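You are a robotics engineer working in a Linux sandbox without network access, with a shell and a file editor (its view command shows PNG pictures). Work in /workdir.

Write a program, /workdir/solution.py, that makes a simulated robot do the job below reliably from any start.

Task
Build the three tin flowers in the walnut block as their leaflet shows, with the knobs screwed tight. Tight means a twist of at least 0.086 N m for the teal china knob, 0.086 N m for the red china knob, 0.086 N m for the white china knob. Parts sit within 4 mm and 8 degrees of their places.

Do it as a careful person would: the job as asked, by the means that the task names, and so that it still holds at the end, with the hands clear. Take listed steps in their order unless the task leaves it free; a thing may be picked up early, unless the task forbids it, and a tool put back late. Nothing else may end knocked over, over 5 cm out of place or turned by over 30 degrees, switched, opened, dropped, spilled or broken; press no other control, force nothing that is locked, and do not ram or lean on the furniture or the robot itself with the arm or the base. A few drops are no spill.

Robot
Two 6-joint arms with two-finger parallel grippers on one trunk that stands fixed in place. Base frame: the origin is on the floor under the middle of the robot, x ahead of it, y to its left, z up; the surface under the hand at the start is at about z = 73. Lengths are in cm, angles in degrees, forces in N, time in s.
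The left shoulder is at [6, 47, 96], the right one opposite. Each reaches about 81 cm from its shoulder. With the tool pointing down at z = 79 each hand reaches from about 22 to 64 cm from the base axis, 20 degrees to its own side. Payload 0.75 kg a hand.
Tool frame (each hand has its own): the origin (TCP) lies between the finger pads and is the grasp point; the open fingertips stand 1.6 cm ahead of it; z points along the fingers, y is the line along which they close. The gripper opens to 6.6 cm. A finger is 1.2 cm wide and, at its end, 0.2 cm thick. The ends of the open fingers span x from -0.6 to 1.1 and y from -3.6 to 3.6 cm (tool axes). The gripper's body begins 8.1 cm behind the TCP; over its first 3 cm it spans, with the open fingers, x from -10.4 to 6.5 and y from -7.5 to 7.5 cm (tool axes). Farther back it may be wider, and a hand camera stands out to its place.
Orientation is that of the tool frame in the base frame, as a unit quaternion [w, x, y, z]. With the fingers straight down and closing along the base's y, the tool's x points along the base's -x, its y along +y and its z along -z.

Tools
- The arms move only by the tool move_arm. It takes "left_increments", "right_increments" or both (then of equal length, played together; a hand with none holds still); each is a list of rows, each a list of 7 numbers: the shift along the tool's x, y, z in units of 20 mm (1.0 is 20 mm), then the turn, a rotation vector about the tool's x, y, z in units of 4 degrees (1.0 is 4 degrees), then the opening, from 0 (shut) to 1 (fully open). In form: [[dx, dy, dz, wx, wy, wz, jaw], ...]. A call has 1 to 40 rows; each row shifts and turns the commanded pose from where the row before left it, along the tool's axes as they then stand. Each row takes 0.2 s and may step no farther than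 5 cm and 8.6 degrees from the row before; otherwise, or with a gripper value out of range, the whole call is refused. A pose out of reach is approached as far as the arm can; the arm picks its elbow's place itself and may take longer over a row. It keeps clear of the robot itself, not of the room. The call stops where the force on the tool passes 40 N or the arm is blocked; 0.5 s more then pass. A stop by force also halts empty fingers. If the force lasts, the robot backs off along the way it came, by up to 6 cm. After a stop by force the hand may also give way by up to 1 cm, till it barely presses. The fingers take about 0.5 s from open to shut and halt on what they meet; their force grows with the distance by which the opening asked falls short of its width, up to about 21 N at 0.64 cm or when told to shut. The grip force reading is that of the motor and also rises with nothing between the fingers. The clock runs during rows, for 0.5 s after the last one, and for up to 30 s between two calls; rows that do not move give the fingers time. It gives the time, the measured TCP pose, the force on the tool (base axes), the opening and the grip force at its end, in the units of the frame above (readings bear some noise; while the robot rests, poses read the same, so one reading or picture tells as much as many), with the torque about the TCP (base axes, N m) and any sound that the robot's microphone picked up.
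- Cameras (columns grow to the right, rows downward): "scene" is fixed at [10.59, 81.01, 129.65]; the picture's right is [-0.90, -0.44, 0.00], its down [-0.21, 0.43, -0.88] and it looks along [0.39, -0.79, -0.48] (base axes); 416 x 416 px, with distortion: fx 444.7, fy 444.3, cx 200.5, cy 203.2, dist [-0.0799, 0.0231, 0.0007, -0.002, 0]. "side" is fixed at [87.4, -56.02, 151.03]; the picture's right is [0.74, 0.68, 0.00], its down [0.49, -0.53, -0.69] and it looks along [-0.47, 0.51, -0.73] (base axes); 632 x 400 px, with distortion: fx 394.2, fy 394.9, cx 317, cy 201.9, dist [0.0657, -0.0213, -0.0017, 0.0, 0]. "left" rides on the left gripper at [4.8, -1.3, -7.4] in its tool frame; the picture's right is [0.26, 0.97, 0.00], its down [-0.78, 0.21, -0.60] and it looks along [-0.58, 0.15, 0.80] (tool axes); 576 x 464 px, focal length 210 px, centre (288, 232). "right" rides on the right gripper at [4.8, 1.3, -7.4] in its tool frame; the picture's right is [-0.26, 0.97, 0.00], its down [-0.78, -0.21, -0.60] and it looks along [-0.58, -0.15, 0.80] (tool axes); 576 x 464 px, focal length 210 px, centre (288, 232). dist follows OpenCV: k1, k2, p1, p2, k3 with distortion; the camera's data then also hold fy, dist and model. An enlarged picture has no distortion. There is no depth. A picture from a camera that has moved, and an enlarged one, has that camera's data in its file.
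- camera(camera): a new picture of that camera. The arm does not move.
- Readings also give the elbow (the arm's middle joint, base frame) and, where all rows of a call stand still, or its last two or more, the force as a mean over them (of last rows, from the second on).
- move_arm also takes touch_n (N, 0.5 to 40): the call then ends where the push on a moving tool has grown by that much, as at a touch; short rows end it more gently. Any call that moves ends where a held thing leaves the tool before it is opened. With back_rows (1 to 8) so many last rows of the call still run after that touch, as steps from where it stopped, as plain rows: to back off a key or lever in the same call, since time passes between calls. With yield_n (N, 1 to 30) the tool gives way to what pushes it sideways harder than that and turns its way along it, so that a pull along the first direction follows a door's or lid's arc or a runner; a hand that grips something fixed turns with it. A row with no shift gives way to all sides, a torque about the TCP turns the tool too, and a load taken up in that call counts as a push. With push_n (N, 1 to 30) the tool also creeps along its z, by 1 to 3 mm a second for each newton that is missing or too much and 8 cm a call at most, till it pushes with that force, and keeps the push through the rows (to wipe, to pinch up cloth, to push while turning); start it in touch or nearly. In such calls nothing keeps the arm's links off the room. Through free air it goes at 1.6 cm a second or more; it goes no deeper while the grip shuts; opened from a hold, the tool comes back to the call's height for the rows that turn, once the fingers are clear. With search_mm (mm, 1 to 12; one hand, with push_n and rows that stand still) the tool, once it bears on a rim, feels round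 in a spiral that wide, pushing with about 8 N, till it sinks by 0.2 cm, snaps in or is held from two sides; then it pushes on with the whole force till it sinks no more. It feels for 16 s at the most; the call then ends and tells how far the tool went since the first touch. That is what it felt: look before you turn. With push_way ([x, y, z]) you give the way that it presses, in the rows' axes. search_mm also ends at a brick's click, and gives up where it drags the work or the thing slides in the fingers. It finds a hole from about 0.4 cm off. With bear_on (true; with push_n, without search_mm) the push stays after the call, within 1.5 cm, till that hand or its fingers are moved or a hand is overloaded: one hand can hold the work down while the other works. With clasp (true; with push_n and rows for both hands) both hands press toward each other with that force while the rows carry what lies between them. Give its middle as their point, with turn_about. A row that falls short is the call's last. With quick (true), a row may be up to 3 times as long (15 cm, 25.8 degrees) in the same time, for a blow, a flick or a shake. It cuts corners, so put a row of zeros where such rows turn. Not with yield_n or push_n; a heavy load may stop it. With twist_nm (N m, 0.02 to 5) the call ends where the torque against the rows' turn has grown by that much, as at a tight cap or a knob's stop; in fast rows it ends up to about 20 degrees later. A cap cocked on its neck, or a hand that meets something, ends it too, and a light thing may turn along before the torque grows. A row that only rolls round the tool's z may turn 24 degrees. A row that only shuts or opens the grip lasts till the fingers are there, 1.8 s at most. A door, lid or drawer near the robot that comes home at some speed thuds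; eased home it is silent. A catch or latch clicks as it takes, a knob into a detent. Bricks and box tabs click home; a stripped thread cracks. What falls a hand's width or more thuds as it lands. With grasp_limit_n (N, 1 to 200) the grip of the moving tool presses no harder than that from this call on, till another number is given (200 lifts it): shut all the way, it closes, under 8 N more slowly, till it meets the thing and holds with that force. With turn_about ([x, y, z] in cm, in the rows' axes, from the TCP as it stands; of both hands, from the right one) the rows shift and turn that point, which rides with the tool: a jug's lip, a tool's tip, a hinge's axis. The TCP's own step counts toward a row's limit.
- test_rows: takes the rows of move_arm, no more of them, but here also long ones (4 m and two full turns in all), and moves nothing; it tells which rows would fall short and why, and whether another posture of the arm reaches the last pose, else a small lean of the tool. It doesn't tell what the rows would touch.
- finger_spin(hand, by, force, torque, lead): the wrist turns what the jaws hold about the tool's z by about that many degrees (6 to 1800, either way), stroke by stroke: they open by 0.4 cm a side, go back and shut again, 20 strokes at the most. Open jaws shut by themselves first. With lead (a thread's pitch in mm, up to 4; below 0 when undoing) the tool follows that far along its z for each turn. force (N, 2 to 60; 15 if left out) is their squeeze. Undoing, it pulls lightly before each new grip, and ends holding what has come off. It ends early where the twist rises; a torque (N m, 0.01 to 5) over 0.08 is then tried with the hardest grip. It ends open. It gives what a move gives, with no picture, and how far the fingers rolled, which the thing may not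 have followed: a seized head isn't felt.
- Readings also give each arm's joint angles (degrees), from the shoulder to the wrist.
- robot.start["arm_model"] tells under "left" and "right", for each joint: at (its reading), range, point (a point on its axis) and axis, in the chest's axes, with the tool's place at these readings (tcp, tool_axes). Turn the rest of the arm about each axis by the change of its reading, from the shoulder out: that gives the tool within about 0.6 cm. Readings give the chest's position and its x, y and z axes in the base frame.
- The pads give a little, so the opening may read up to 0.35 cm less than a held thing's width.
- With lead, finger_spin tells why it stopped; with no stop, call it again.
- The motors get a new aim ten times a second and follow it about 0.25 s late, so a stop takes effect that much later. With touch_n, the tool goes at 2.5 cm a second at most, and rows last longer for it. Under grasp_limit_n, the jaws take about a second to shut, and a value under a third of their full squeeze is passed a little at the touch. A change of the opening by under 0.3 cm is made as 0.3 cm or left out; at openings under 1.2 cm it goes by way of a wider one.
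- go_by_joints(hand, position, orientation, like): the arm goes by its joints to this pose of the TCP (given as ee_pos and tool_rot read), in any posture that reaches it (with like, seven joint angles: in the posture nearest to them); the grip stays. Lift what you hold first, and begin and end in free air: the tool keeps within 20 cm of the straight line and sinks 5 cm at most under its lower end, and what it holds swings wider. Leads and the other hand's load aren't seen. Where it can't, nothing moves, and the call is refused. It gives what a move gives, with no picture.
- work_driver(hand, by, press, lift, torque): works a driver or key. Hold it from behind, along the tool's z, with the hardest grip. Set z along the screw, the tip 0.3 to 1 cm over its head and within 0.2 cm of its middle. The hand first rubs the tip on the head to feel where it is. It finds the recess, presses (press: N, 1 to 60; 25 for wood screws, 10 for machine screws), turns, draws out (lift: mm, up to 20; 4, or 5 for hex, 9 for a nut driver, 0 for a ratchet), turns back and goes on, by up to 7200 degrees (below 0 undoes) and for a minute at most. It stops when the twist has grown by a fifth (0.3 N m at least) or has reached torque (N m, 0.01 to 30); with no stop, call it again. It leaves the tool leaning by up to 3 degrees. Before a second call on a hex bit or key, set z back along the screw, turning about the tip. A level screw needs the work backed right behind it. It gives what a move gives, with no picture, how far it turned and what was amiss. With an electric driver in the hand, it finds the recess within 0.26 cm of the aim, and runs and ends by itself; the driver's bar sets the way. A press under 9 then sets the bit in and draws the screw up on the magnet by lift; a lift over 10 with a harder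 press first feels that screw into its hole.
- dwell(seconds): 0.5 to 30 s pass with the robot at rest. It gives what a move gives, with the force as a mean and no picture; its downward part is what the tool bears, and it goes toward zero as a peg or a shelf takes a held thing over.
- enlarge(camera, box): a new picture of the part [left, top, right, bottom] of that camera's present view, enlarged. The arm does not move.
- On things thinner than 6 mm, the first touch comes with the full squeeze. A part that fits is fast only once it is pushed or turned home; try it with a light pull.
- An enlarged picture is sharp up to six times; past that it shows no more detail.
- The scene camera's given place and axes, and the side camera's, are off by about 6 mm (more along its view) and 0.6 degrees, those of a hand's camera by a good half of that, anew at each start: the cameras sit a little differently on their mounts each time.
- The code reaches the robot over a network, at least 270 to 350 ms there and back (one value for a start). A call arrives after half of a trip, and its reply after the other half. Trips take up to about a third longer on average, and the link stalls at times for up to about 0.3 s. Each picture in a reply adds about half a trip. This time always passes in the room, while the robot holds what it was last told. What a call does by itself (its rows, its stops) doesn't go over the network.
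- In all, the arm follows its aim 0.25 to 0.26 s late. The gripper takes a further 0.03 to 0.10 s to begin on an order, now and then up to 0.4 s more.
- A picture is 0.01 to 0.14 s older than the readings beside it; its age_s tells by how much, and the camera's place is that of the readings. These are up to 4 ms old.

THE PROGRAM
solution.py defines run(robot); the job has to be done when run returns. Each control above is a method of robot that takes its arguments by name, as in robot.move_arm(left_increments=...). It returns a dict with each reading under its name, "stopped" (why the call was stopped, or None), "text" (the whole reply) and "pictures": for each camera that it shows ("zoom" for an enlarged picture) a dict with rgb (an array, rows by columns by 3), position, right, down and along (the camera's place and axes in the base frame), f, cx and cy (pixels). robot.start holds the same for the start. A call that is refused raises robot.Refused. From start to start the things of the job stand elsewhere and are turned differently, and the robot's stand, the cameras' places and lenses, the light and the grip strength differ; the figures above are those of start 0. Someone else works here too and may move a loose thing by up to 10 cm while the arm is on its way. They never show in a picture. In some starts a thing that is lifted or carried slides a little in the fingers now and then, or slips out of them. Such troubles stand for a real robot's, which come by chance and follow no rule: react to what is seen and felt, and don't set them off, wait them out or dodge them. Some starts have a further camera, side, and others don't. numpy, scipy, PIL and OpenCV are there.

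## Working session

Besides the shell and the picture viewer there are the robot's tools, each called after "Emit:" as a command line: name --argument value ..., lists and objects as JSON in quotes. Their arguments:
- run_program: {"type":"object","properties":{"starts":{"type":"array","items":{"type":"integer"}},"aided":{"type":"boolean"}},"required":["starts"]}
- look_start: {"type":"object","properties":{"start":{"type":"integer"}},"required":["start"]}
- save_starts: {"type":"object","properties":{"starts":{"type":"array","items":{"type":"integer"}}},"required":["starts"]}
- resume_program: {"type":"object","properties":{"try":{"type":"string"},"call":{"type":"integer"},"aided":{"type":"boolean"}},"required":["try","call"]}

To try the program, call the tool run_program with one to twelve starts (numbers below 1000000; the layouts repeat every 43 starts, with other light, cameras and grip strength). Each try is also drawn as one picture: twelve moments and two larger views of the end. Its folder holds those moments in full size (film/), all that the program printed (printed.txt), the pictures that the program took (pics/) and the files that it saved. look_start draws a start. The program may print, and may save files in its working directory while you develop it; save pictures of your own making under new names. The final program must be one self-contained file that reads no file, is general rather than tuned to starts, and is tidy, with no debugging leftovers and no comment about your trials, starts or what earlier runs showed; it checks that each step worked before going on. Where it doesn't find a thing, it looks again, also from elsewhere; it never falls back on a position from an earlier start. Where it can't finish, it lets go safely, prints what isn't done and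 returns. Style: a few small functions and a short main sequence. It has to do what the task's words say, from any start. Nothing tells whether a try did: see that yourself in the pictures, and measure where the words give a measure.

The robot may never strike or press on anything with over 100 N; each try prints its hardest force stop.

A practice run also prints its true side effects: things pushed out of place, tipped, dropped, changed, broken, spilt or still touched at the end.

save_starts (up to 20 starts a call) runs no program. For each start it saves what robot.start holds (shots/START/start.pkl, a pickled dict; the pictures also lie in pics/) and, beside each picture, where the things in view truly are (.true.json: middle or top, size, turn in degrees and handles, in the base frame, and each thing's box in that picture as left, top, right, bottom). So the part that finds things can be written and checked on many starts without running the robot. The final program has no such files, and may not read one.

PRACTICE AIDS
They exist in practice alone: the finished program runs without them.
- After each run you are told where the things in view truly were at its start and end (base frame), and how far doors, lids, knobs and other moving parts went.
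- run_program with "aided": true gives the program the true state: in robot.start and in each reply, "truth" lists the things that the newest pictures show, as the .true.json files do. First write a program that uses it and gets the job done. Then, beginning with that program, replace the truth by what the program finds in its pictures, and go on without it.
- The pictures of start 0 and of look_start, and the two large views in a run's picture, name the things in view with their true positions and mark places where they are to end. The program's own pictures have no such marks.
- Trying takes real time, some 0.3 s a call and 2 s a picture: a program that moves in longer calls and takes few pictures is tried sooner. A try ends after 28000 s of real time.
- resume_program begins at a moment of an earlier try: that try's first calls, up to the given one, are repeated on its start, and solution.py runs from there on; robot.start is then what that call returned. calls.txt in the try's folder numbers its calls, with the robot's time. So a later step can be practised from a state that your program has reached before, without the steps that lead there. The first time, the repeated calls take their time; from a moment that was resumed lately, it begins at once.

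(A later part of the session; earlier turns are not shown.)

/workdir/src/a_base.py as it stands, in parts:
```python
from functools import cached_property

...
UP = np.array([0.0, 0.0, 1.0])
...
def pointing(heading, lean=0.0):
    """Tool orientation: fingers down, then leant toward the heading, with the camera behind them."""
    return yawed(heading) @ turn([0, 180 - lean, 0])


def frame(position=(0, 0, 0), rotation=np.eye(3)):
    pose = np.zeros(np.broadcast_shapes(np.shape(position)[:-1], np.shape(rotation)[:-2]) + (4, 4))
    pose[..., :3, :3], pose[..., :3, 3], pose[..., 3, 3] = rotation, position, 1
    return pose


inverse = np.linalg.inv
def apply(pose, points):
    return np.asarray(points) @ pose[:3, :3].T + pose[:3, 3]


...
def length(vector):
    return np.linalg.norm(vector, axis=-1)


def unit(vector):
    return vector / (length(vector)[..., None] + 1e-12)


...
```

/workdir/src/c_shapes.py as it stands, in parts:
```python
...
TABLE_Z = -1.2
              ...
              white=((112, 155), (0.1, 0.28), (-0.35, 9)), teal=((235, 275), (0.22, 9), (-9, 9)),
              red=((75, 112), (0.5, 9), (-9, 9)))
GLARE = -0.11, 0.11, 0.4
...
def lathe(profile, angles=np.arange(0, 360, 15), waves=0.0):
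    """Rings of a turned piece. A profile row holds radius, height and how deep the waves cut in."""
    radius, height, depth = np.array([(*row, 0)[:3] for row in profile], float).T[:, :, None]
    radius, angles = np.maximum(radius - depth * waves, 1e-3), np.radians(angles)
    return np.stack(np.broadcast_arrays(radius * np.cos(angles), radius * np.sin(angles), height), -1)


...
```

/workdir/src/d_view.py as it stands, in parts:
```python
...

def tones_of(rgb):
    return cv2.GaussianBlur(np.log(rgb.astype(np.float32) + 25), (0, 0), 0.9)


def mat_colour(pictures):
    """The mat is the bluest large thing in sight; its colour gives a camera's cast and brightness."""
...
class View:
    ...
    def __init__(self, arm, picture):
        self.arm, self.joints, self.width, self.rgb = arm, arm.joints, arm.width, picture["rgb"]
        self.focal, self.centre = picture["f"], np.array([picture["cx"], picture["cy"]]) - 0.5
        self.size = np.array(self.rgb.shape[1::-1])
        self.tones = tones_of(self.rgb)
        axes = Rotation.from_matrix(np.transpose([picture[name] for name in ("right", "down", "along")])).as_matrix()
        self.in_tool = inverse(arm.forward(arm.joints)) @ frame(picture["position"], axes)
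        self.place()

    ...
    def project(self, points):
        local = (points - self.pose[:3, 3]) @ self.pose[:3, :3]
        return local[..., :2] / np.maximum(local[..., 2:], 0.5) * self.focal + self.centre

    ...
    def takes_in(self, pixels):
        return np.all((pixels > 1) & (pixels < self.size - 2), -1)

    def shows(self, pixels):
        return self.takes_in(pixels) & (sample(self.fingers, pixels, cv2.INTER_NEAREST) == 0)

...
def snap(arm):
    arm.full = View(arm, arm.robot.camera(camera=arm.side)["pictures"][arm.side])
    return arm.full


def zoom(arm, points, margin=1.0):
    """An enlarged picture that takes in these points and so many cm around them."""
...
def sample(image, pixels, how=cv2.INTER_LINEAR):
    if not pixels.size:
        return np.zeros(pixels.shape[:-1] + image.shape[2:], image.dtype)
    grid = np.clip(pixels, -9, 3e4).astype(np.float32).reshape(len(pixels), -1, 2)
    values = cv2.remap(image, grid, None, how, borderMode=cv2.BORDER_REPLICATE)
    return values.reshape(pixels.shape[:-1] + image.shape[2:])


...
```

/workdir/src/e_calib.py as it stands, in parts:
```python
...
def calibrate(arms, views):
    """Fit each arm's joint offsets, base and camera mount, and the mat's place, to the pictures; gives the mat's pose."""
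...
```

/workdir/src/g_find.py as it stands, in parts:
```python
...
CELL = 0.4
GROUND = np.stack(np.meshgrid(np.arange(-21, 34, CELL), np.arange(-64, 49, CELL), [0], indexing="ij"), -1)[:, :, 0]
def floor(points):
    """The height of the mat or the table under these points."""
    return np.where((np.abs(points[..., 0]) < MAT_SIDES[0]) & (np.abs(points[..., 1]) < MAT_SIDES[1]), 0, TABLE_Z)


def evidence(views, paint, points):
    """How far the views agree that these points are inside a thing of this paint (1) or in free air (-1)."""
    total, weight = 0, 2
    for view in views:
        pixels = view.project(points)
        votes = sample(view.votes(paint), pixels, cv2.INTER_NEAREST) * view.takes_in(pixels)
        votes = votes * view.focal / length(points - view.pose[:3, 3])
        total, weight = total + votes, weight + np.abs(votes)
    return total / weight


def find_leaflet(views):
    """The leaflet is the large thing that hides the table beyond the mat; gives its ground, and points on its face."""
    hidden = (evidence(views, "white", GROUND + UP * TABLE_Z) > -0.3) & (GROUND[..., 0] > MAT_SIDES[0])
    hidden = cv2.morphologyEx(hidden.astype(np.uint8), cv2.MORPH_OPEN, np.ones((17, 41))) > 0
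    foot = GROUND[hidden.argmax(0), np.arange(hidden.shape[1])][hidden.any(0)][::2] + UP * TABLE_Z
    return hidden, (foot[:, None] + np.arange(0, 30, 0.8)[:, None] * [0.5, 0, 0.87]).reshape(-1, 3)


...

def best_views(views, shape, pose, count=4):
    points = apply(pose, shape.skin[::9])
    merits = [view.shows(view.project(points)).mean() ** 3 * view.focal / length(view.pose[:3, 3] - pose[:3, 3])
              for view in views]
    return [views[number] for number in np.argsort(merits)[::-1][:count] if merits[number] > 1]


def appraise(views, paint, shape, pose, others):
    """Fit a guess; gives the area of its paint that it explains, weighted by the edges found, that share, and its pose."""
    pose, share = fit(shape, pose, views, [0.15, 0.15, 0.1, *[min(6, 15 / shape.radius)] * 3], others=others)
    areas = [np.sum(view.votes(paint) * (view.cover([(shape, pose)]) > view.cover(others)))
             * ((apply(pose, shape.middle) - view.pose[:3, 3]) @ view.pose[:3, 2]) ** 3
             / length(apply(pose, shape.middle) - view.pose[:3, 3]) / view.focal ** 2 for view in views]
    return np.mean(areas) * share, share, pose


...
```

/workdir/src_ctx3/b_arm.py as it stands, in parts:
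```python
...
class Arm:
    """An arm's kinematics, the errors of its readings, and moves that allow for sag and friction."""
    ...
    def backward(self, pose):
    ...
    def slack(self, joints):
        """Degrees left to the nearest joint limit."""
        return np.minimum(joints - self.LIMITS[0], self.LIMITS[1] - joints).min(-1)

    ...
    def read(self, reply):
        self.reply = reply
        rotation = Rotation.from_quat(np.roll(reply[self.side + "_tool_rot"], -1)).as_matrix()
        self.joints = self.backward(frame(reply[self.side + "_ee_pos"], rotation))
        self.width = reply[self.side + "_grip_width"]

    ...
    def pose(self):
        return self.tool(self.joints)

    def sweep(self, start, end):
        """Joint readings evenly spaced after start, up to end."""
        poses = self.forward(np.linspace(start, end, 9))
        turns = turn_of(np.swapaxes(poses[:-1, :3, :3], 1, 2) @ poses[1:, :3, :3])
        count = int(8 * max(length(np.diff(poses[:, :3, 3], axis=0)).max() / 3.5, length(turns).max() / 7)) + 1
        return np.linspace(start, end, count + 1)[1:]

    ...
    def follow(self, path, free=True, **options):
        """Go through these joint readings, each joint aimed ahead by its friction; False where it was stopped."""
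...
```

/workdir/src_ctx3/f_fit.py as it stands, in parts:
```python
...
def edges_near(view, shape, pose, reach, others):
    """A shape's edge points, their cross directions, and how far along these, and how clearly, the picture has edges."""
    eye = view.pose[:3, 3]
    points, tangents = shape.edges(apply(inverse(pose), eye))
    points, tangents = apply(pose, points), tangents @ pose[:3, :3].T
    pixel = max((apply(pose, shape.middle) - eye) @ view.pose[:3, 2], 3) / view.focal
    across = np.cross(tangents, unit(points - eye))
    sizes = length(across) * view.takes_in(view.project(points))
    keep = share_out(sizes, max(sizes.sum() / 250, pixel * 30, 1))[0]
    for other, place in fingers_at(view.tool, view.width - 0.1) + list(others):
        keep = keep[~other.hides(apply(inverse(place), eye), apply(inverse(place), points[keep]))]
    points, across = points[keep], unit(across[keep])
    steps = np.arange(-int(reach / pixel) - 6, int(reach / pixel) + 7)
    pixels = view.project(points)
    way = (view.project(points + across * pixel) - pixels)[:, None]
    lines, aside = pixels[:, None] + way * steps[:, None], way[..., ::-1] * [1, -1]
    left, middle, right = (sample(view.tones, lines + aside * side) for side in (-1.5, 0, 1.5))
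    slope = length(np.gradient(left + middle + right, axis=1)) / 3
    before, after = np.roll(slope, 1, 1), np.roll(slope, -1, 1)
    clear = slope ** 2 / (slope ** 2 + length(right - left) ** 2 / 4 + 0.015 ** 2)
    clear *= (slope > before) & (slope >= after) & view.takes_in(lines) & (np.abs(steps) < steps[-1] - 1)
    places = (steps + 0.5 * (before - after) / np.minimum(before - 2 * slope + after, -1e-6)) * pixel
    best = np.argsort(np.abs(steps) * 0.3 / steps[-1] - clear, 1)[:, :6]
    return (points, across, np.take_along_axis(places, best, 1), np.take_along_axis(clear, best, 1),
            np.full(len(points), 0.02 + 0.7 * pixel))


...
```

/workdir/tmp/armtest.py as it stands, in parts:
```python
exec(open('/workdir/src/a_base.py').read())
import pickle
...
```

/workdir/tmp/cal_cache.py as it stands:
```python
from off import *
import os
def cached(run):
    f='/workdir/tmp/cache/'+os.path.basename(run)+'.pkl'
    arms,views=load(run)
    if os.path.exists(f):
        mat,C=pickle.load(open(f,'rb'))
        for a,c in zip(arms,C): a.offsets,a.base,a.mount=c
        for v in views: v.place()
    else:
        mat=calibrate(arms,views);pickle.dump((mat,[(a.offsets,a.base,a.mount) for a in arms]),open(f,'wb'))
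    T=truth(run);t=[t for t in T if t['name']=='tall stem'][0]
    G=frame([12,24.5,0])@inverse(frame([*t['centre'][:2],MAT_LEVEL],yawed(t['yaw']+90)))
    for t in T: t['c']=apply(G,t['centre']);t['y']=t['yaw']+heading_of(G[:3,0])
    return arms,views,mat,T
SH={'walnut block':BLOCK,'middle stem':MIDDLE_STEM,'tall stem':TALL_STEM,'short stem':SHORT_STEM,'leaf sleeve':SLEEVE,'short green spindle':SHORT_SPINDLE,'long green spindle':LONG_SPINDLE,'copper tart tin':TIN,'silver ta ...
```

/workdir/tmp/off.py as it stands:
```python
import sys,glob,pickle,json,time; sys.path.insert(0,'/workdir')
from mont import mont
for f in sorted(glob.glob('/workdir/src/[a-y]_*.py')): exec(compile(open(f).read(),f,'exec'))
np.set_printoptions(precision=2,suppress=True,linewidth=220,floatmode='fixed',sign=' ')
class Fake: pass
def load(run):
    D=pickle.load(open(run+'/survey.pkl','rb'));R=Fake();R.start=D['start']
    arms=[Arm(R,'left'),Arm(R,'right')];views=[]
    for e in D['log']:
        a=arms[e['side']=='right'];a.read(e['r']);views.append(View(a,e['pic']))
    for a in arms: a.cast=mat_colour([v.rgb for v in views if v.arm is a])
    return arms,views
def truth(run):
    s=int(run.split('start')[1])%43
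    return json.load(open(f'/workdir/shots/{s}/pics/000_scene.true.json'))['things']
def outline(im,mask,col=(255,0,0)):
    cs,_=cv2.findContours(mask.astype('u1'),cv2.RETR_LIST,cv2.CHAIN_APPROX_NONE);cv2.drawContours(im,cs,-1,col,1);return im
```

```bash
cd /workdir && python3 - <<'E'
p='src/g_find.py';s=open(p).read()
s=s.replace('''        pixels = view.project(points)
        votes = sample(view.votes(paint), pixels, cv2.INTER_NEAREST) * view.takes_in(pixels)
        votes = votes * view.focal / length(points - view.pose[:3, 3])
''','''        column, row = np.moveaxis(np.clip(view.project(points) + 1.5, 0, view.size + 1).astype(int), -1, 0)
        votes = np.pad(view.votes(paint), 1)[row, column] * view.focal / length(points - view.pose[:3, 3])
''')
s=s.replace('(evidence(views, "white", GROUND + UP * TABLE_Z) > -0.3)','(evidence(views, "any", GROUND + UP * TABLE_Z) > -0.1)')
open(p,'w').write(s)
p='src/c_shapes.py';s=open(p).read()
s=s.replace("red=((75, 112), (0.5, 9), (-9, 9)))","red=((75, 112), (0.5, 9), (-9, 9)), any=((-1, 361), (-1, 9), (-9, 9)))")
open(p,'w').write(s)
E
cd tmp; export OMP_NUM_THREADS=1 OPENBLAS_NUM_THREADS=1; (python3 s6.py 0 1 2 3 4 5 > o1.txt 2>&1 &  python3 s6.py 7 8 9 12 20 22 > o2.txt 2>&1; wait); cat o1.txt o2.txt
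```

```text
/workdir/runs/010_start0 leaflet [ 30.20 -21.60  -1.20] [25.40 21.60 -1.20]
    green [  8.40  36.40   1.10] [('sleeve', '1.76 q0.39 s0.54 t16'), ('sleeve', '1.63 q0.32 s0.53 t177'), ('sleeve', '1.03 q0.33 s0.48 t21'), ('sleeve', '0.61 q0.21 s0.45 t43')]
    teal [ -7.90 -16.90   1.10] [('knob', '2.26 q0.53 s0.67 t89'), ('knob', '2.23 q0.52 s0.64 t90'), ('knob', '1.93 q0.45 s0.61 t90'), ('knob', '2.36 q0.56 s0.60 t89')]
    dark [ 15.80 -13.30   0.60] [('pinion', '0.40 q0.25 s0.39 t19'), ('pinion', '0.50 q0.28 s0.36 t130'), ('pinion', '0.46 q0.24 s0.30 t128'), ('pinion', '0.55 q0.30 s0.28 t128')]
   block e0.2 t0/0 (2.4s) | longsp e0.2 t90/90 | shortsp e0.1 t90/90 | ***sleeve e0.3 t16/0 | sleeve e0.1 t1/0 | sleeve e0.0 t1/0 (6.4s) | tin e0.1 t4/0 (1.0s) | tin e0.1 t38/37 (0.5s) | tin e0.2 t5/0 (1.9s) | red [  2.20 -41.10   0.10] tilt 89 (0.6s) | ***knob e0.2 t89/0 (0.6s) | white [-7.30 -9.50  1.30] tilt 90 (1.6s) | ***pinion e0.5 t128/0 | ***MISSING dark (2.8s) 18.9s
/workdir/runs/010_start1 leaflet [ 30.60 -17.20  -1.20] [23.40 27.60 -1.20]
    teal [ 14.90 -23.80   1.10] [('knob', '2.12 q0.49 s0.66 t91'), ('knob', '2.38 q0.54 s0.64 t88'), ('knob', '2.48 q0.56 s0.64 t88'), ('knob', '2.12 q0.48 s0.61 t90')]
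    dark [  0.90 -20.00   0.60] [('pinion', '0.72 q0.28 s0.47 t126'), ('pinion', '0.78 q0.30 s0.43 t130'), ('pinion', '0.76 q0.30 s0.41 t127'), ('pinion', '0.64 q0.26 s0.39 t126')]
   block e0.1 t0/0 (2.5s) | longsp e0.1 t0/0 | sleeve e0.1 t1/0 | shortsp e0.1 t0/0 | sleeve e0.0 t1/0 | sleeve e0.1 t0/0 (5.0s) | tin e0.1 t3/0 (0.8s) | tin e0.2 t39/37 (0.5s) | tin e0.2 t5/0 (1.6s) | red [-13.00 -15.60   1.30] tilt 90 (0.6s) | ***knob e0.2 t88/0 (0.6s) | white [-12.20 -36.70   1.30] tilt 39 (1.7s) | ***pinion e0.5 t130/0 | ***MISSING dark (2.9s) 17.1s
/workdir/runs/010_start2 leaflet [ 22.20 -17.60  -1.20] [26.20 26.40 -1.20]
    green [-10.41  35.69   1.10] [('sleeve', '0.89 q0.31 s0.40 t41'), ('sleeve', '0.69 q0.30 s0.39 t39'), ('sleeve', '1.60 q0.35 s0.37 t179'), ('sleeve', '2.39 q0.50 s0.36 t10')]
    copper [ 12.36 -29.11   0.60] [('tin', '6.70 q0.36 s0.60 t169'), ('tin', '14.29 q0.71 s0.54 t3'), ('tin', '3.68 q0.28 s0.44 t36'), ('tin', '3.40 q0.26 s0.41 t40')]
    brass [  2.52 -25.64   0.60] [('tin', '5.58 q0.31 s0.59 t173'), ('tin', '15.04 q0.71 s0.53 t3'), ('tin', '6.28 q0.37 s0.43 t22'), ('tin', '4.73 q0.30 s0.42 t28')]
    teal [  3.08 -33.75   1.10] [('knob', '2.34 q0.54 s0.58 t91'), ('knob', '2.42 q0.56 s0.57 t89'), ('knob', '2.35 q0.54 s0.56 t91'), ('knob', '2.24 q0.51 s0.56 t90')]
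    dark [  0.49 -16.11   0.60] [('pinion', '0.77 q0.30 s0.54 t126'), ('pinion', '0.87 q0.30 s0.52 t125'), ('pinion', '0.81 q0.30 s0.52 t125'), ('pinion', '0.91 q0.33 s0.52 t122')]
   block e0.2 t0/0 (2.2s) | longsp e0.2 t0/0 | sleeve e0.3 t1/0 | shortsp e0.1 t1/0 | ***sleeve e0.3 t10/0 | sleeve e0.0 t1/0 (4.8s) | ***tin e0.5 t3/0 (0.9s) | ***tin e0.5 t3/0 (1.1s) | tin e0.3 t1/0 (1.1s) | red [ -3.90 -31.70   1.30] tilt 89 (0.6s) | ***knob e0.7 t89/0 (0.6s) | white [  4.20 -40.80   0.10] tilt 91 (1.7s) | ***pinion e0.3 t122/0 | pinion e0.2 t3/0 | pinion e0.3 t3/0 (2.9s) 16.7s
/workdir/runs/010_start3 leaflet [ 29.80 -15.60  -1.20] [27.80 27.60 -1.20]
    green [ 13.90  36.30   1.60] [('sleeve', '1.04 q0.29 s0.50 t39'), ('sleeve', '0.82 q0.28 s0.44 t40'), ('sleeve', '0.70 q0.26 s0.41 t42'), ('shortsp', '1.76 q0.45 s0.60 t15'), ('shortsp', '1.29 q0.35 s0.41 t15')]
    brass [  2.50 -36.50   0.60] [('tin', '10.12 q0.57 s0.61 t11'), ('tin', '3.04 q0.27 s0.59 t40'), ('tin', '6.87 q0.41 s0.59 t176'), ('tin', '5.36 q0.34 s0.54 t27')]
    silver [ 12.70 -34.90   0.60] [('tin', '6.60 q0.39 s0.61 t11'), ('tin', '4.91 q0.29 s0.56 t171'), ('tin', '3.22 q0.30 s0.49 t41'), ('tin', '3.67 q0.29 s0.48 t41')]
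    teal [-15.10 -10.90   1.10] [('knob', '2.09 q0.47 s0.72 t90'), ('knob', '2.07 q0.46 s0.68 t89'), ('knob', '1.94 q0.43 s0.65 t90'), ('knob', '1.95 q0.45 s0.64 t89')]
    dark [ -5.50 -36.10   0.60] [('pinion', '0.92 q0.33 s0.60 t126'), ('pinion', '0.89 q0.32 s0.54 t126'), ('pinion', '0.95 q0.33 s0.54 t125'), ('pinion', '1.17 q0.38 s0.50 t15')]
    dark [ 15.40 -11.10   0.60] [('pinion', '0.67 q0.32 s0.44 t17'), ('pinion', '0.35 q0.24 s0.41 t122'), ('pinion', '0.49 q0.26 s0.33 t125'), ('pinion', '0.49 q0.26 s0.31 t126')]
   block e0.1 t0/0 (2.5s) | ***shortsp e0.2 t15/0 | longsp e0.0 t0/0 | sleeve e0.1 t1/0 | sleeve e0.1 t1/0 | sleeve e0.1 t2/0 (4.7s) | tin e0.1 t1/0 (0.8s) | ***tin e0.4 t11/0 (1.4s) | ***tin e0.4 t11/0 (2.1s) | red [-13.30 -25.70   1.30] tilt 88 (0.6s) | ***knob e0.2 t90/0 (0.6s) | white [  3.40 -23.10   1.30] tilt 88 (1.5s) | ***pinion e0.3 t15/0 | ***pinion e0.3 t17/0 | pinion e0.0 t2/0 (3.4s) 18.5s
/workdir/runs/010_start4 leaflet [ 27.80 -22.40  -1.20] [24.60 21.60 -1.20]
    teal [ -7.40 -11.90   1.10] [('knob', '2.20 q0.52 s0.70 t89'), ('knob', '2.29 q0.53 s0.68 t90'), ('knob', '2.39 q0.55 s0.67 t89'), ('knob', '2.30 q0.54 s0.67 t90')]
    dark [  5.00 -34.30   0.60] [('pinion', '0.65 q0.30 s0.52 t128'), ('pinion', '0.67 q0.31 s0.51 t124'), ('pinion', '0.71 q0.31 s0.50 t126'), ('pinion', '0.67 q0.30 s0.47 t128')]
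   block e0.1 t0/0 (2.8s) | longsp e0.1 t1/0 | sleeve e0.0 t1/0 | shortsp e0.0 t1/0 | sleeve e0.1 t0/0 | sleeve e0.0 t0/0 (4.9s) | tin e0.1 t3/0 (0.9s) | tin e0.1 t3/0 (1.4s) | tin e0.1 t4/0 (2.0s) | red [ -0.30 -39.60   0.10] tilt 87 (0.6s) | ***knob e0.2 t89/0 (0.6s) | white [-12.70  -2.80   1.30] tilt 89 (1.9s) | ***pinion e0.3 t126/0 | pinion e0.1 t2/0 | pinion e0.1 t38/40 (3.3s) 19.4s
/workdir/runs/010_start5 leaflet [ 28.60 -16.40  -1.20] [28.20 28.40 -1.20]
    teal [  3.80 -16.10   1.10] [('knob', '2.23 q0.51 s0.70 t89'), ('knob', '2.29 q0.52 s0.68 t91'), ('knob', '2.08 q0.47 s0.68 t91'), ('knob', '2.57 q0.58 s0.63 t88')]
    dark [ -7.40 -28.00   0.60] [('pinion', '0.92 q0.31 s0.53 t127'), ('pinion', '0.82 q0.29 s0.50 t125'), ('pinion', '0.86 q0.34 s0.48 t126'), ('pinion', '0.84 q0.30 s0.47 t127')]
    dark [ 15.90 -12.90   0.60] [('pinion', '0.64 q0.30 s0.43 t19'), ('pinion', '0.43 q0.29 s0.41 t125'), ('pinion', '0.52 q0.28 s0.34 t126'), ('pinion', '0.41 q0.27 s0.31 t179')]
   block e0.1 t0/0 (2.5s) | shortsp e0.1 t91/90 | longsp e0.0 t1/0 | sleeve e0.1 t1/0 | sleeve e0.1 t0/0 | sleeve e0.0 t0/0 (4.5s) | tin e0.1 t5/0 (0.8s) | tin e0.2 t1/0 (0.8s) | tin e0.2 t3/0 (2.4s) | red [ -8.20 -18.40   1.30] tilt 89 (0.6s) | ***knob e0.2 t88/0 (0.6s) | white [-9.00 -5.60  1.30] tilt 89 (1.6s) | ***pinion e0.3 t127/0 | pinion e0.1 t1/0 | ***pinion e0.2 t19/0 (3.7s) 18.6s
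/workdir/runs/010_start12 leaflet [ 30.20 -19.60  -1.20] [27.40 24.40 -1.20]
    green [ 15.00  12.90   1.60] [('sleeve', '0.39 q0.23 s0.33 t88'), ('shortsp', '1.28 q0.38 s0.52 t18'), ('shortsp', '0.38 q0.21 s0.43 t40'), ('shortsp', '1.00 q0.34 s0.40 t19')]
    teal [ -4.30 -28.30   1.10] [('knob', '2.10 q0.48 s0.68 t90'), ('knob', '2.15 q0.48 s0.64 t90'), ('knob', '2.26 q0.51 s0.64 t89'), ('knob', '2.16 q0.49 s0.63 t90')]
    dark [-10.40 -33.20   0.60] [('pinion', '0.91 q0.35 s0.59 t124'), ('pinion', '0.77 q0.29 s0.56 t126'), ('pinion', '0.82 q0.31 s0.56 t126'), ('pinion', '0.84 q0.30 s0.51 t127')]
    dark [ -0.20 -19.00   0.60] [('pinion', '0.92 q0.32 s0.55 t124'), ('pinion', '0.92 q0.33 s0.54 t125'), ('pinion', '0.86 q0.30 s0.52 t127'), ('pinion', '0.83 q0.31 s0.50 t126')]
   block e0.0 t0/0 (2.5s) | sleeve e0.1 t91/90 | longsp e0.1 t0/0 | ***shortsp e0.4 t18/0 | sleeve e0.1 t1/0 | sleeve e0.1 t1/0 (4.3s) | tin e0.1 t2/0 (0.9s) | tin e0.1 t1/0 (1.2s) | tin e0.1 t2/0 (1.4s) | red [ 15.80 -32.50   1.30] tilt 37 (0.6s) | ***knob e0.2 t89/0 (0.6s) | ***MISSING white (2.8s) | ***pinion e0.5 t124/0 | pinion e0.0 t3/0 | ***pinion e0.3 t125/0 (3.5s) 18.8s
/workdir/runs/010_start20 leaflet [ 30.60 -17.60  -1.20] [27.00 25.60 -1.20]
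    teal [ -1.00 -22.80   1.10] [('knob', '2.18 q0.50 s0.73 t89'), ('knob', '2.07 q0.47 s0.72 t90'), ('knob', '2.19 q0.50 s0.72 t89'), ('knob', '2.27 q0.51 s0.68 t89')]
    dark [  6.80 -25.90   0.60] [('pinion', '0.81 q0.29 s0.52 t126'), ('pinion', '0.79 q0.29 s0.50 t129'), ('pinion', '0.65 q0.28 s0.48 t124'), ('pinion', '0.85 q0.32 s0.47 t125')]
    dark [ 13.00 -27.50   0.60] [('pinion', '0.74 q0.30 s0.49 t127'), ('pinion', '0.66 q0.29 s0.48 t128'), ('pinion', '0.71 q0.27 s0.47 t126'), ('pinion', '0.71 q0.28 s0.45 t126')]
   block e0.1 t0/0 (2.6s) | sleeve e0.1 t0/0 | longsp e0.1 t0/0 | sleeve e0.3 t7/15 | sleeve e0.0 t0/0 | shortsp e0.0 t0/0 (4.8s) | tin e0.1 t2/0 (0.9s) | tin e0.2 t1/0 (0.9s) | tin e0.1 t1/0 (1.8s) | red [ 11.50 -22.90   1.30] tilt 89 (0.6s) | ***knob e0.2 t89/0 (0.6s) | white [-12.50 -34.40   1.30] tilt 90 (1.8s) | ***pinion e0.3 t125/0 | ***pinion e0.6 t127/0 | ***MISSING dark (3.0s) 18.0s
/workdir/runs/010_start22 leaflet [ 27.00 -22.00  -1.20] [26.20 22.00 -1.20]
    teal [  1.10 -15.60   1.10] [('knob', '2.08 q0.49 s0.68 t92'), ('knob', '1.97 q0.46 s0.67 t91'), ('knob', '2.35 q0.55 s0.64 t88'), ('knob', '2.18 q0.50 s0.62 t88')]
    dark [-15.00 -19.70   0.60] [('pinion', '0.84 q0.31 s0.44 t126'), ('pinion', '0.95 q0.34 s0.43 t126'), ('pinion', '0.75 q0.29 s0.42 t125'), ('pinion', '0.69 q0.28 s0.41 t126')]
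    dark [ 16.20 -28.80   0.60] [('pinion', '0.76 q0.34 s0.41 t15'), ('pinion', '0.61 q0.29 s0.32 t125'), ('pinion', '0.32 q0.27 s0.27 t123'), ('pinion', '0.55 q0.26 s0.25 t127')]
   block e0.2 t0/0 (2.2s) | longsp e0.3 t1/0 | sleeve e0.0 t90/90 | sleeve e0.1 t1/0 | shortsp e0.0 t0/0 | sleeve e0.0 t1/0 (5.1s) | tin e0.1 t5/0 (0.8s) | tin e0.1 t3/0 (1.1s) | tin e0.1 t5/0 (1.9s) | red [-10.30 -32.70   1.30] tilt 88 (0.6s) | ***knob e0.2 t88/0 (0.6s) | white [  5.80 -41.10   0.10] tilt 89 (1.7s) | ***pinion e0.4 t126/0 | ***pinion e0.1 t15/0 | ***MISSING dark (2.8s) 18.0s
/workdir/runs/010_start7 leaflet [ 29.80 -21.20  -1.20] [29.80 24.40 -1.20]
    walnut [ 2.40 -6.40  1.90] [('block', '94.69 q0.61 s0.55 t0')]
    teal [  3.80 -19.60   1.10] [('knob', '1.92 q0.46 s0.69 t90'), ('knob', '2.11 q0.51 s0.69 t90'), ('knob', '2.00 q0.47 s0.68 t89'), ('knob', '2.35 q0.56 s0.64 t88')]
    dark [ -2.40 -22.80   0.60] [('pinion', '0.57 q0.26 s0.49 t123'), ('pinion', '0.65 q0.31 s0.48 t126'), ('pinion', '0.57 q0.27 s0.48 t124'), ('pinion', '0.56 q0.27 s0.43 t128')]
   ***block e0.6 t0/0 (2.2s) | longsp e0.0 t0/0 | sleeve e0.1 t90/90 | sleeve e0.0 t0/0 | sleeve e0.1 t1/0 | shortsp e0.0 t1/0 (4.5s) | tin e0.1 t4/0 (0.9s) | tin e0.4 t3/0 (0.9s) | tin e0.1 t5/0 (1.9s) | red [-14.70  -3.20   1.30] tilt 89 (0.6s) | ***knob e0.2 t88/0 (0.6s) | white [-14.90 -14.70   1.30] tilt 91 (2.0s) | ***pinion e0.3 t126/0 | ***MISSING dark (3.0s) 17.6s
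/workdir/runs/010_start8 leaflet [ 30.60 -24.80  -1.20] [30.20 19.20 -1.20]
    copper [ 13.56 -19.08   0.60] [('tin', '5.07 q0.34 s0.58 t178'), ('tin', '3.81 q0.30 s0.54 t17'), ('tin', '1.56 q0.27 s0.38 t45')]
    brass [ 20.48 -37.46  -0.60] [('tin', '2.21 q0.33 s0.55 t179'), ('tin', '2.17 q0.28 s0.50 t4'), ('tin', '1.28 q0.29 s0.37 t40')]
   block e0.2 t0/0 (2.8s) | sleeve e0.3 t3/0 | longsp e0.2 t0/0 | sleeve e0.1 t1/0 | sleeve e0.2 t0/0 | shortsp e0.2 t1/0 (4.7s) | ***tin e0.5 t178/0 (0.7s) | ***tin e0.6 t179/0 (0.8s) | tin e0.3 t2/0 (2.3s) | red [-10.20   0.30   1.30] tilt 90 (0.6s) | knob e0.3 t90/90 (0.6s) | white [-10.20 -35.70   1.30] tilt 89 (2.2s) | ***MISSING dark (5.4s) 21.2s
/workdir/runs/010_start9 leaflet [ 29.80 -24.40  -1.20] [25.40 19.60 -1.20]
    teal [11.50 -3.80  1.10] [('knob', '1.49 q0.41 s0.56 t92'), ('knob', '2.11 q0.57 s0.54 t87'), ('knob', '1.80 q0.49 s0.54 t89'), ('knob', '1.61 q0.45 s0.53 t91')]
   block e0.1 t0/0 (2.3s) | shortsp e0.1 t88/90 | longsp e0.0 t1/0 | sleeve e0.1 t1/0 | sleeve e0.0 t1/0 | sleeve e0.1 t1/0 (4.6s) | tin e0.1 t6/0 (0.9s) | tin e0.0 t6/0 (1.2s) | tin e0.1 t2/0 (1.8s) | red [-10.70 -16.00   1.30] tilt 90 (0.6s) | ***knob e0.2 t87/0 (0.6s) | white [  0.70 -31.90   1.30] tilt 90 (1.6s) | pinion e0.0 t3/0 | pinion e0.0 t1/0 | ***MISSING dark (3.2s) 17.9s
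```

```bash
cd /workdir/tmp && cat > s7.py <<'E'
from cal_cache import *
arms,views=load('/workdir/runs/010_start0');L=arms[0];v=views[0];cam=v.in_tool
G=np.stack(np.meshgrid(np.arange(24,71,2.),np.arange(-56,57,2.),[74],indexing='ij'),-1)[:,:,0]
free=cv2.erode((v.fingers==0).astype('u1'),np.ones((25,25)),borderValue=0,borderType=cv2.BORDER_CONSTANT)
def info(p):
    x,y,z,h,l=p;C=frame([x,y,z],pointing(h,l))@cam;loc=apply(inverse(C),G);px=loc[...,:2]/np.maximum(loc[...,2:],.5)*210+[288,232]
    ok=v.takes_in(px)&(sample(free,px,0)>0);r=unit(G-C[:3,3]);d=length(G-C[:3,3]);w=ok*(30/d)**2*np.clip((-r[...,2]-.55)/.15,0,1)
    I=w[...,None,None]*(np.eye(3)-r[...,None]*r[...,None,:]);M=np.diag([1,-1,1]);return I+M@I[:,::-1]@M
def val(I): return np.linalg.eigvalsh(I)[...,0]
base=[(30,15,104,0,0),(42,14,101,-45,8),(46,24,99,10,12),(44,36,103,60,-5),(30,36,98,-20,-5),(40,32,103,-150,-5),(38,26,98,-90,12),(34,16,98,-50,-15),(44,8,98,-10,20)]
rng=np.random.default_rng(0);C=np.c_[rng.uniform(22,58,30000),rng.uniform(0,58,30000),rng.uniform(98,104,30000),rng.uniform(-150,120,30000),rng.uniform(-15,30,30000)].round()
q=L.backward(np.array([frame(c[:3],pointing(*c[3:])) for c in C]));C=C[(L.slack(q)>8)&(np.abs(q[:,3])<50)&(np.abs(q[:,5])<125)][:1500];print(len(C))
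Is=[info(c).astype('f4') for c in C];I=sum(info(p) for p in base);ims=[val(I)];W=np.ones(G.shape[:2]);W[G[...,0]>68]=.3;W[np.abs(G[...,1])>50]*=.5
ch=[]
for it in range(12):
    if it>=4: I=I-Is[ch.pop(0)]
    k=int(np.argmin([np.sum(W/(val(I+J)+.1)) for J in Is]));ch.append(k);I=I+Is[k]
print(C[ch],L.slack(L.backward(np.array([frame(c[:3],pointing(*c[3:])) for c in np.r_[base,C[ch]]]))))
print(ims[0][::3,28::3]);print(val(I)[::3,28::3])
E
python3 s7.py
```

```text
1500
[[  52.00   57.00  100.00 -102.00   28.00]
 [  54.00   25.00   98.00   55.00   -4.00]
 [  57.00   52.00  100.00  -90.00    0.00]
 [  51.00   38.00  101.00 -119.00   25.00]] [ 32.78  40.85  49.05  33.38  40.86  39.58  50.93  23.67  37.06  15.80  17.38  22.09  21.23]
[[ 0.40  0.70  0.54  0.49  0.41  0.25  0.16  0.12  0.12  0.09]
 [ 0.74  0.74  0.73  0.77  0.46  0.37  0.24  0.19  0.14  0.08]
 [ 0.87  0.81  0.64  0.65  0.45  0.37  0.36  0.29  0.19  0.11]
 [ 0.93  0.73  0.41  0.54  0.59  0.50  0.28  0.23  0.09  0.04]
 [ 0.87  0.82  0.79  0.67  0.75  0.49  0.36  0.19  0.04  0.02]
 [ 1.07  1.03  0.54  0.57  0.49  0.38  0.27  0.15  0.03  0.02]
 [ 0.82  0.66  0.49  0.40  0.31  0.24  0.11  0.05  0.00  0.00]
 [ 0.53  0.41  0.23  0.11  0.10  0.10  0.03  0.02  0.00  0.00]]
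[[ 0.40  0.70  0.54  0.49  0.60  0.51  0.56  0.59  0.53  0.10]
 [ 0.74  0.76  0.80  0.77  0.76  0.69  0.74  0.83  0.72  0.57]
 [ 0.87  0.86  0.77  0.86  0.77  0.74  0.98  1.07  0.95  0.75]
 [ 0.96  0.81  0.59  0.96  1.06  1.07  0.97  0.66  0.80  0.71]
 [ 0.93  0.92  1.05  1.21  1.48  1.14  1.07  0.65  0.77  0.58]
 [ 1.07  1.03  0.84  1.08  1.16  1.25  1.32  1.12  0.85  0.65]
 [ 0.82  0.66  0.87  0.79  0.88  0.98  0.93  0.85  0.46  0.40]
 [ 0.53  0.48  0.43  0.31  0.38  0.58  0.66  0.58  0.35  0.21]]
```

```bash
cd /workdir/tmp && sed -i 's/rng.uniform(0,58,30000)/rng.uniform(0,48,30000)/; s/C=C\[(L.slack(q)>8)/C=C[(C[:,1]-20*np.sin(np.radians(C[:,3]))*np.sin(np.radians(C[:,4]))<53)\&(L.slack(q)>8)/; s/print(ims\[0\]\[::3,28::3\]);//' s7.py && python3 s7.py
```

```text
1500
[[  57.00   45.00  103.00 -110.00   -2.00]
 [  36.00   46.00   99.00  -56.00   23.00]
 [  55.00   39.00   99.00 -126.00   23.00]
 [  55.00   27.00   99.00   67.00    3.00]] [ 32.78  40.85  49.05  33.38  40.86  39.58  50.93  23.67  37.06  16.66  36.66  14.63  15.81]
[[ 0.40  0.70  0.58  0.59  0.58  0.62  0.36  0.42  0.36  0.21]
 [ 0.74  0.77  0.81  0.91  0.81  0.93  0.91  0.59  0.50  0.23]
 [ 0.89  0.85  0.80  0.94  1.01  1.01  1.10  1.18  0.43  0.30]
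 [ 0.98  0.83  0.67  0.98  1.25  1.23  1.01  1.00  0.56  0.46]
 [ 0.95  0.97  1.13  1.28  1.63  1.47  1.41  0.95  0.51  0.39]
 [ 1.17  1.15  0.74  1.25  1.25  1.28  1.22  0.79  0.54  0.42]
 [ 0.92  0.77  0.90  0.91  0.93  0.95  0.85  0.57  0.36  0.29]
 [ 0.61  0.56  0.49  0.30  0.40  0.46  0.29  0.34  0.23  0.17]]
```

```bash
cd /workdir && df -h . | tail -1 && du -sh runs && python3 - <<'E'
p='src/g_find.py';s=open(p).read()
a=s.index('def best_views');b=s.index('def appraise')
s=s[:a]+'''def best_views(views, points, count=3):
    """Views that show these points large, and from different sides."""
    rays = np.array([points.mean(0) - view.pose[:3, 3] for view in views])
    merits = np.array([view.shows(view.project(points)).mean() ** 3 * view.focal for view in views]) / length(rays)
    merits, chosen = merits * np.clip(-unit(rays)[:, 2] * 4 - 1.8, 0.1, 1), []
    while len(chosen) < count and merits.max() > 0.3:
        chosen.append(views[merits.argmax()])
        merits = merits * np.clip(length(unit(rays) - unit(rays[merits.argmax()])) / 0.7, 0, 1)
    return chosen


def painted(views, paint, region):
    """The spots in a region of the ground, and the evidence of a paint just over them."""
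    spots = GROUND[region] + UP * floor(GROUND[region])[:, None]
    return spots, evidence(views, paint, spots[:, None] + UP * [[0.3], [0.9], [1.5]]).max(1)


def peaks(views, paint, region):
    """Where things of this paint seem to lie."""
    strength = np.zeros(region.shape)
    strength[region] = painted(views, paint, region)[1].clip(0)
    strength, found = ndimage.gaussian_filter(strength, 0.7 / CELL), []
    while strength.max() > 0.15 and len(found) < 25:
        spot = GROUND.reshape(-1, 3)[strength.argmax()]
        found.append(spot + UP * (floor(spot) + 1))
        strength[length(GROUND - spot) < 3.6] = 0
    return found


'''+s[b:]
open(p,'w').write(s)
E
cat > src/j_survey.py <<'E'


# ---------------------------------------------------------------- looking over the table

# For the left arm, in the robot's frame: x, y, z, heading and lean.
LOOKOUTS = [(30, 15, 104, 0, 0), (44, 8, 98, -10, 20), (34, 16, 98, -50, -15), (42, 14, 101, -45, 8),
            (38, 26, 98, -90, 12), (40, 32, 103, -150, -5), (55, 39, 99, -126, 23), (57, 45, 103, -110, -2),
            (36, 46, 99, -56, 23), (30, 36, 98, -20, -5), (46, 24, 99, 10, 12), (55, 27, 99, 67, 3),
            (44, 36, 103, 60, -5)]
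PARKED = 26, 42, 104, 0, 0
AROUND = lathe([(3, -1), (1.5, 2)], np.arange(0, 360, 45)).reshape(-1, 3)


def visit(arm, x, y, z, heading, lean):
    pose = frame([x, arm.sign * y, z], pointing(arm.sign * heading, lean))
    arm.follow(arm.sweep(arm.joints, arm.backward(pose)))


def look_around(arms):
    views = []
    for arm in arms:
        for lookout in LOOKOUTS:
            visit(arm, *lookout)
            views.append(snap(arm))
        visit(arm, *PARKED)
    return views


def look_closer(arms, views, spots):
    """Enlarged pictures of these spots, each from the lookouts that showed it best."""
    choices, closer = [best_views(views, spot + AROUND) for spot in spots], []
    for arm in arms:
        for view in views:
            mine = [spot for spot, chosen in zip(spots, choices) if view in chosen and view.arm is arm]
            if mine:
                arm.follow(arm.sweep(arm.joints, view.joints))
                closer += [zoom(arm, spot + AROUND, 1.5) for spot in mine]
        visit(arm, *PARKED)
    return closer
E
cat > exp/collect.py <<'E'
import pickle
def dumpv(v): return dict({k:x for k,x in v.__dict__.items() if k in('joints','width','focal','centre','size','in_tool')},side=v.arm.side,png=cv2.imencode('.png',v.rgb)[1])
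def run(robot):
    arms=[Arm(robot,'left'),Arm(robot,'right')];views=look_around(arms)
    for a in arms: a.cast=mat_colour([v.rgb for v in views if v.arm is a])
    mat=calibrate(arms,views)
    hidden,face=find_leaflet(views)
    region=~hidden&(cKDTree(FIXTURES.skin[:,:2]).query(GROUND[...,:2])[0]>.5)&(GROUND[...,1]>-52)&(GROUND[...,1]<48.5)&(GROUND[...,0]<28)
    spots,ev=painted(views,'walnut',region);k=spots[ev>.3]
    region&=cKDTree(k[:,:2]).query(GROUND[...,:2])[0]>.9
    spots=peaks(views,'any',region);print(len(spots))
    W=[dumpv(v) for v in views]
    for v in views: v.tones=None
    closer=look_closer(arms,views,spots)
    pickle.dump(dict(mat=mat,spots=spots,wide=W,close=[dumpv(v) for v in closer],arms=[{k:x for k,x in a.__dict__.items() if k not in('robot','reply','full')} for a in arms]),open('data.pkl','wb'))
E
python3 - <<'E'
p='/workdir/src/d_view.py';s=open(p).read()
s=s.replace("        self.tones = tones_of(self.rgb)\n","")
s=s.replace('''def tones_of(rgb):
    return cv2.GaussianBlur(np.log(rgb.astype(np.float32) + 25), (0, 0), 0.9)
''','''@lru_cache(8)
def tones_of(view):
    return cv2.GaussianBlur(np.log(view.rgb.astype(np.float32) + 25), (0, 0), 0.9)
''')
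open(p,'w').write(s)
p='/workdir/src/f_fit.py';s=open(p).read().replace('view.tones','tones_of(view)');open(p,'w').write(s)
p='/workdir/src/a_base.py';s=open(p).read().replace('import cached_property','import cached_property, lru_cache');open(p,'w').write(s)
E
sed -i '/v.tones=None/d' exp/collect.py; ./build.sh exp/collect.py && python3 -c "import solution"
```

```text
/dev/vda        252G  2.5G   79G   4% /
901M	runs
```

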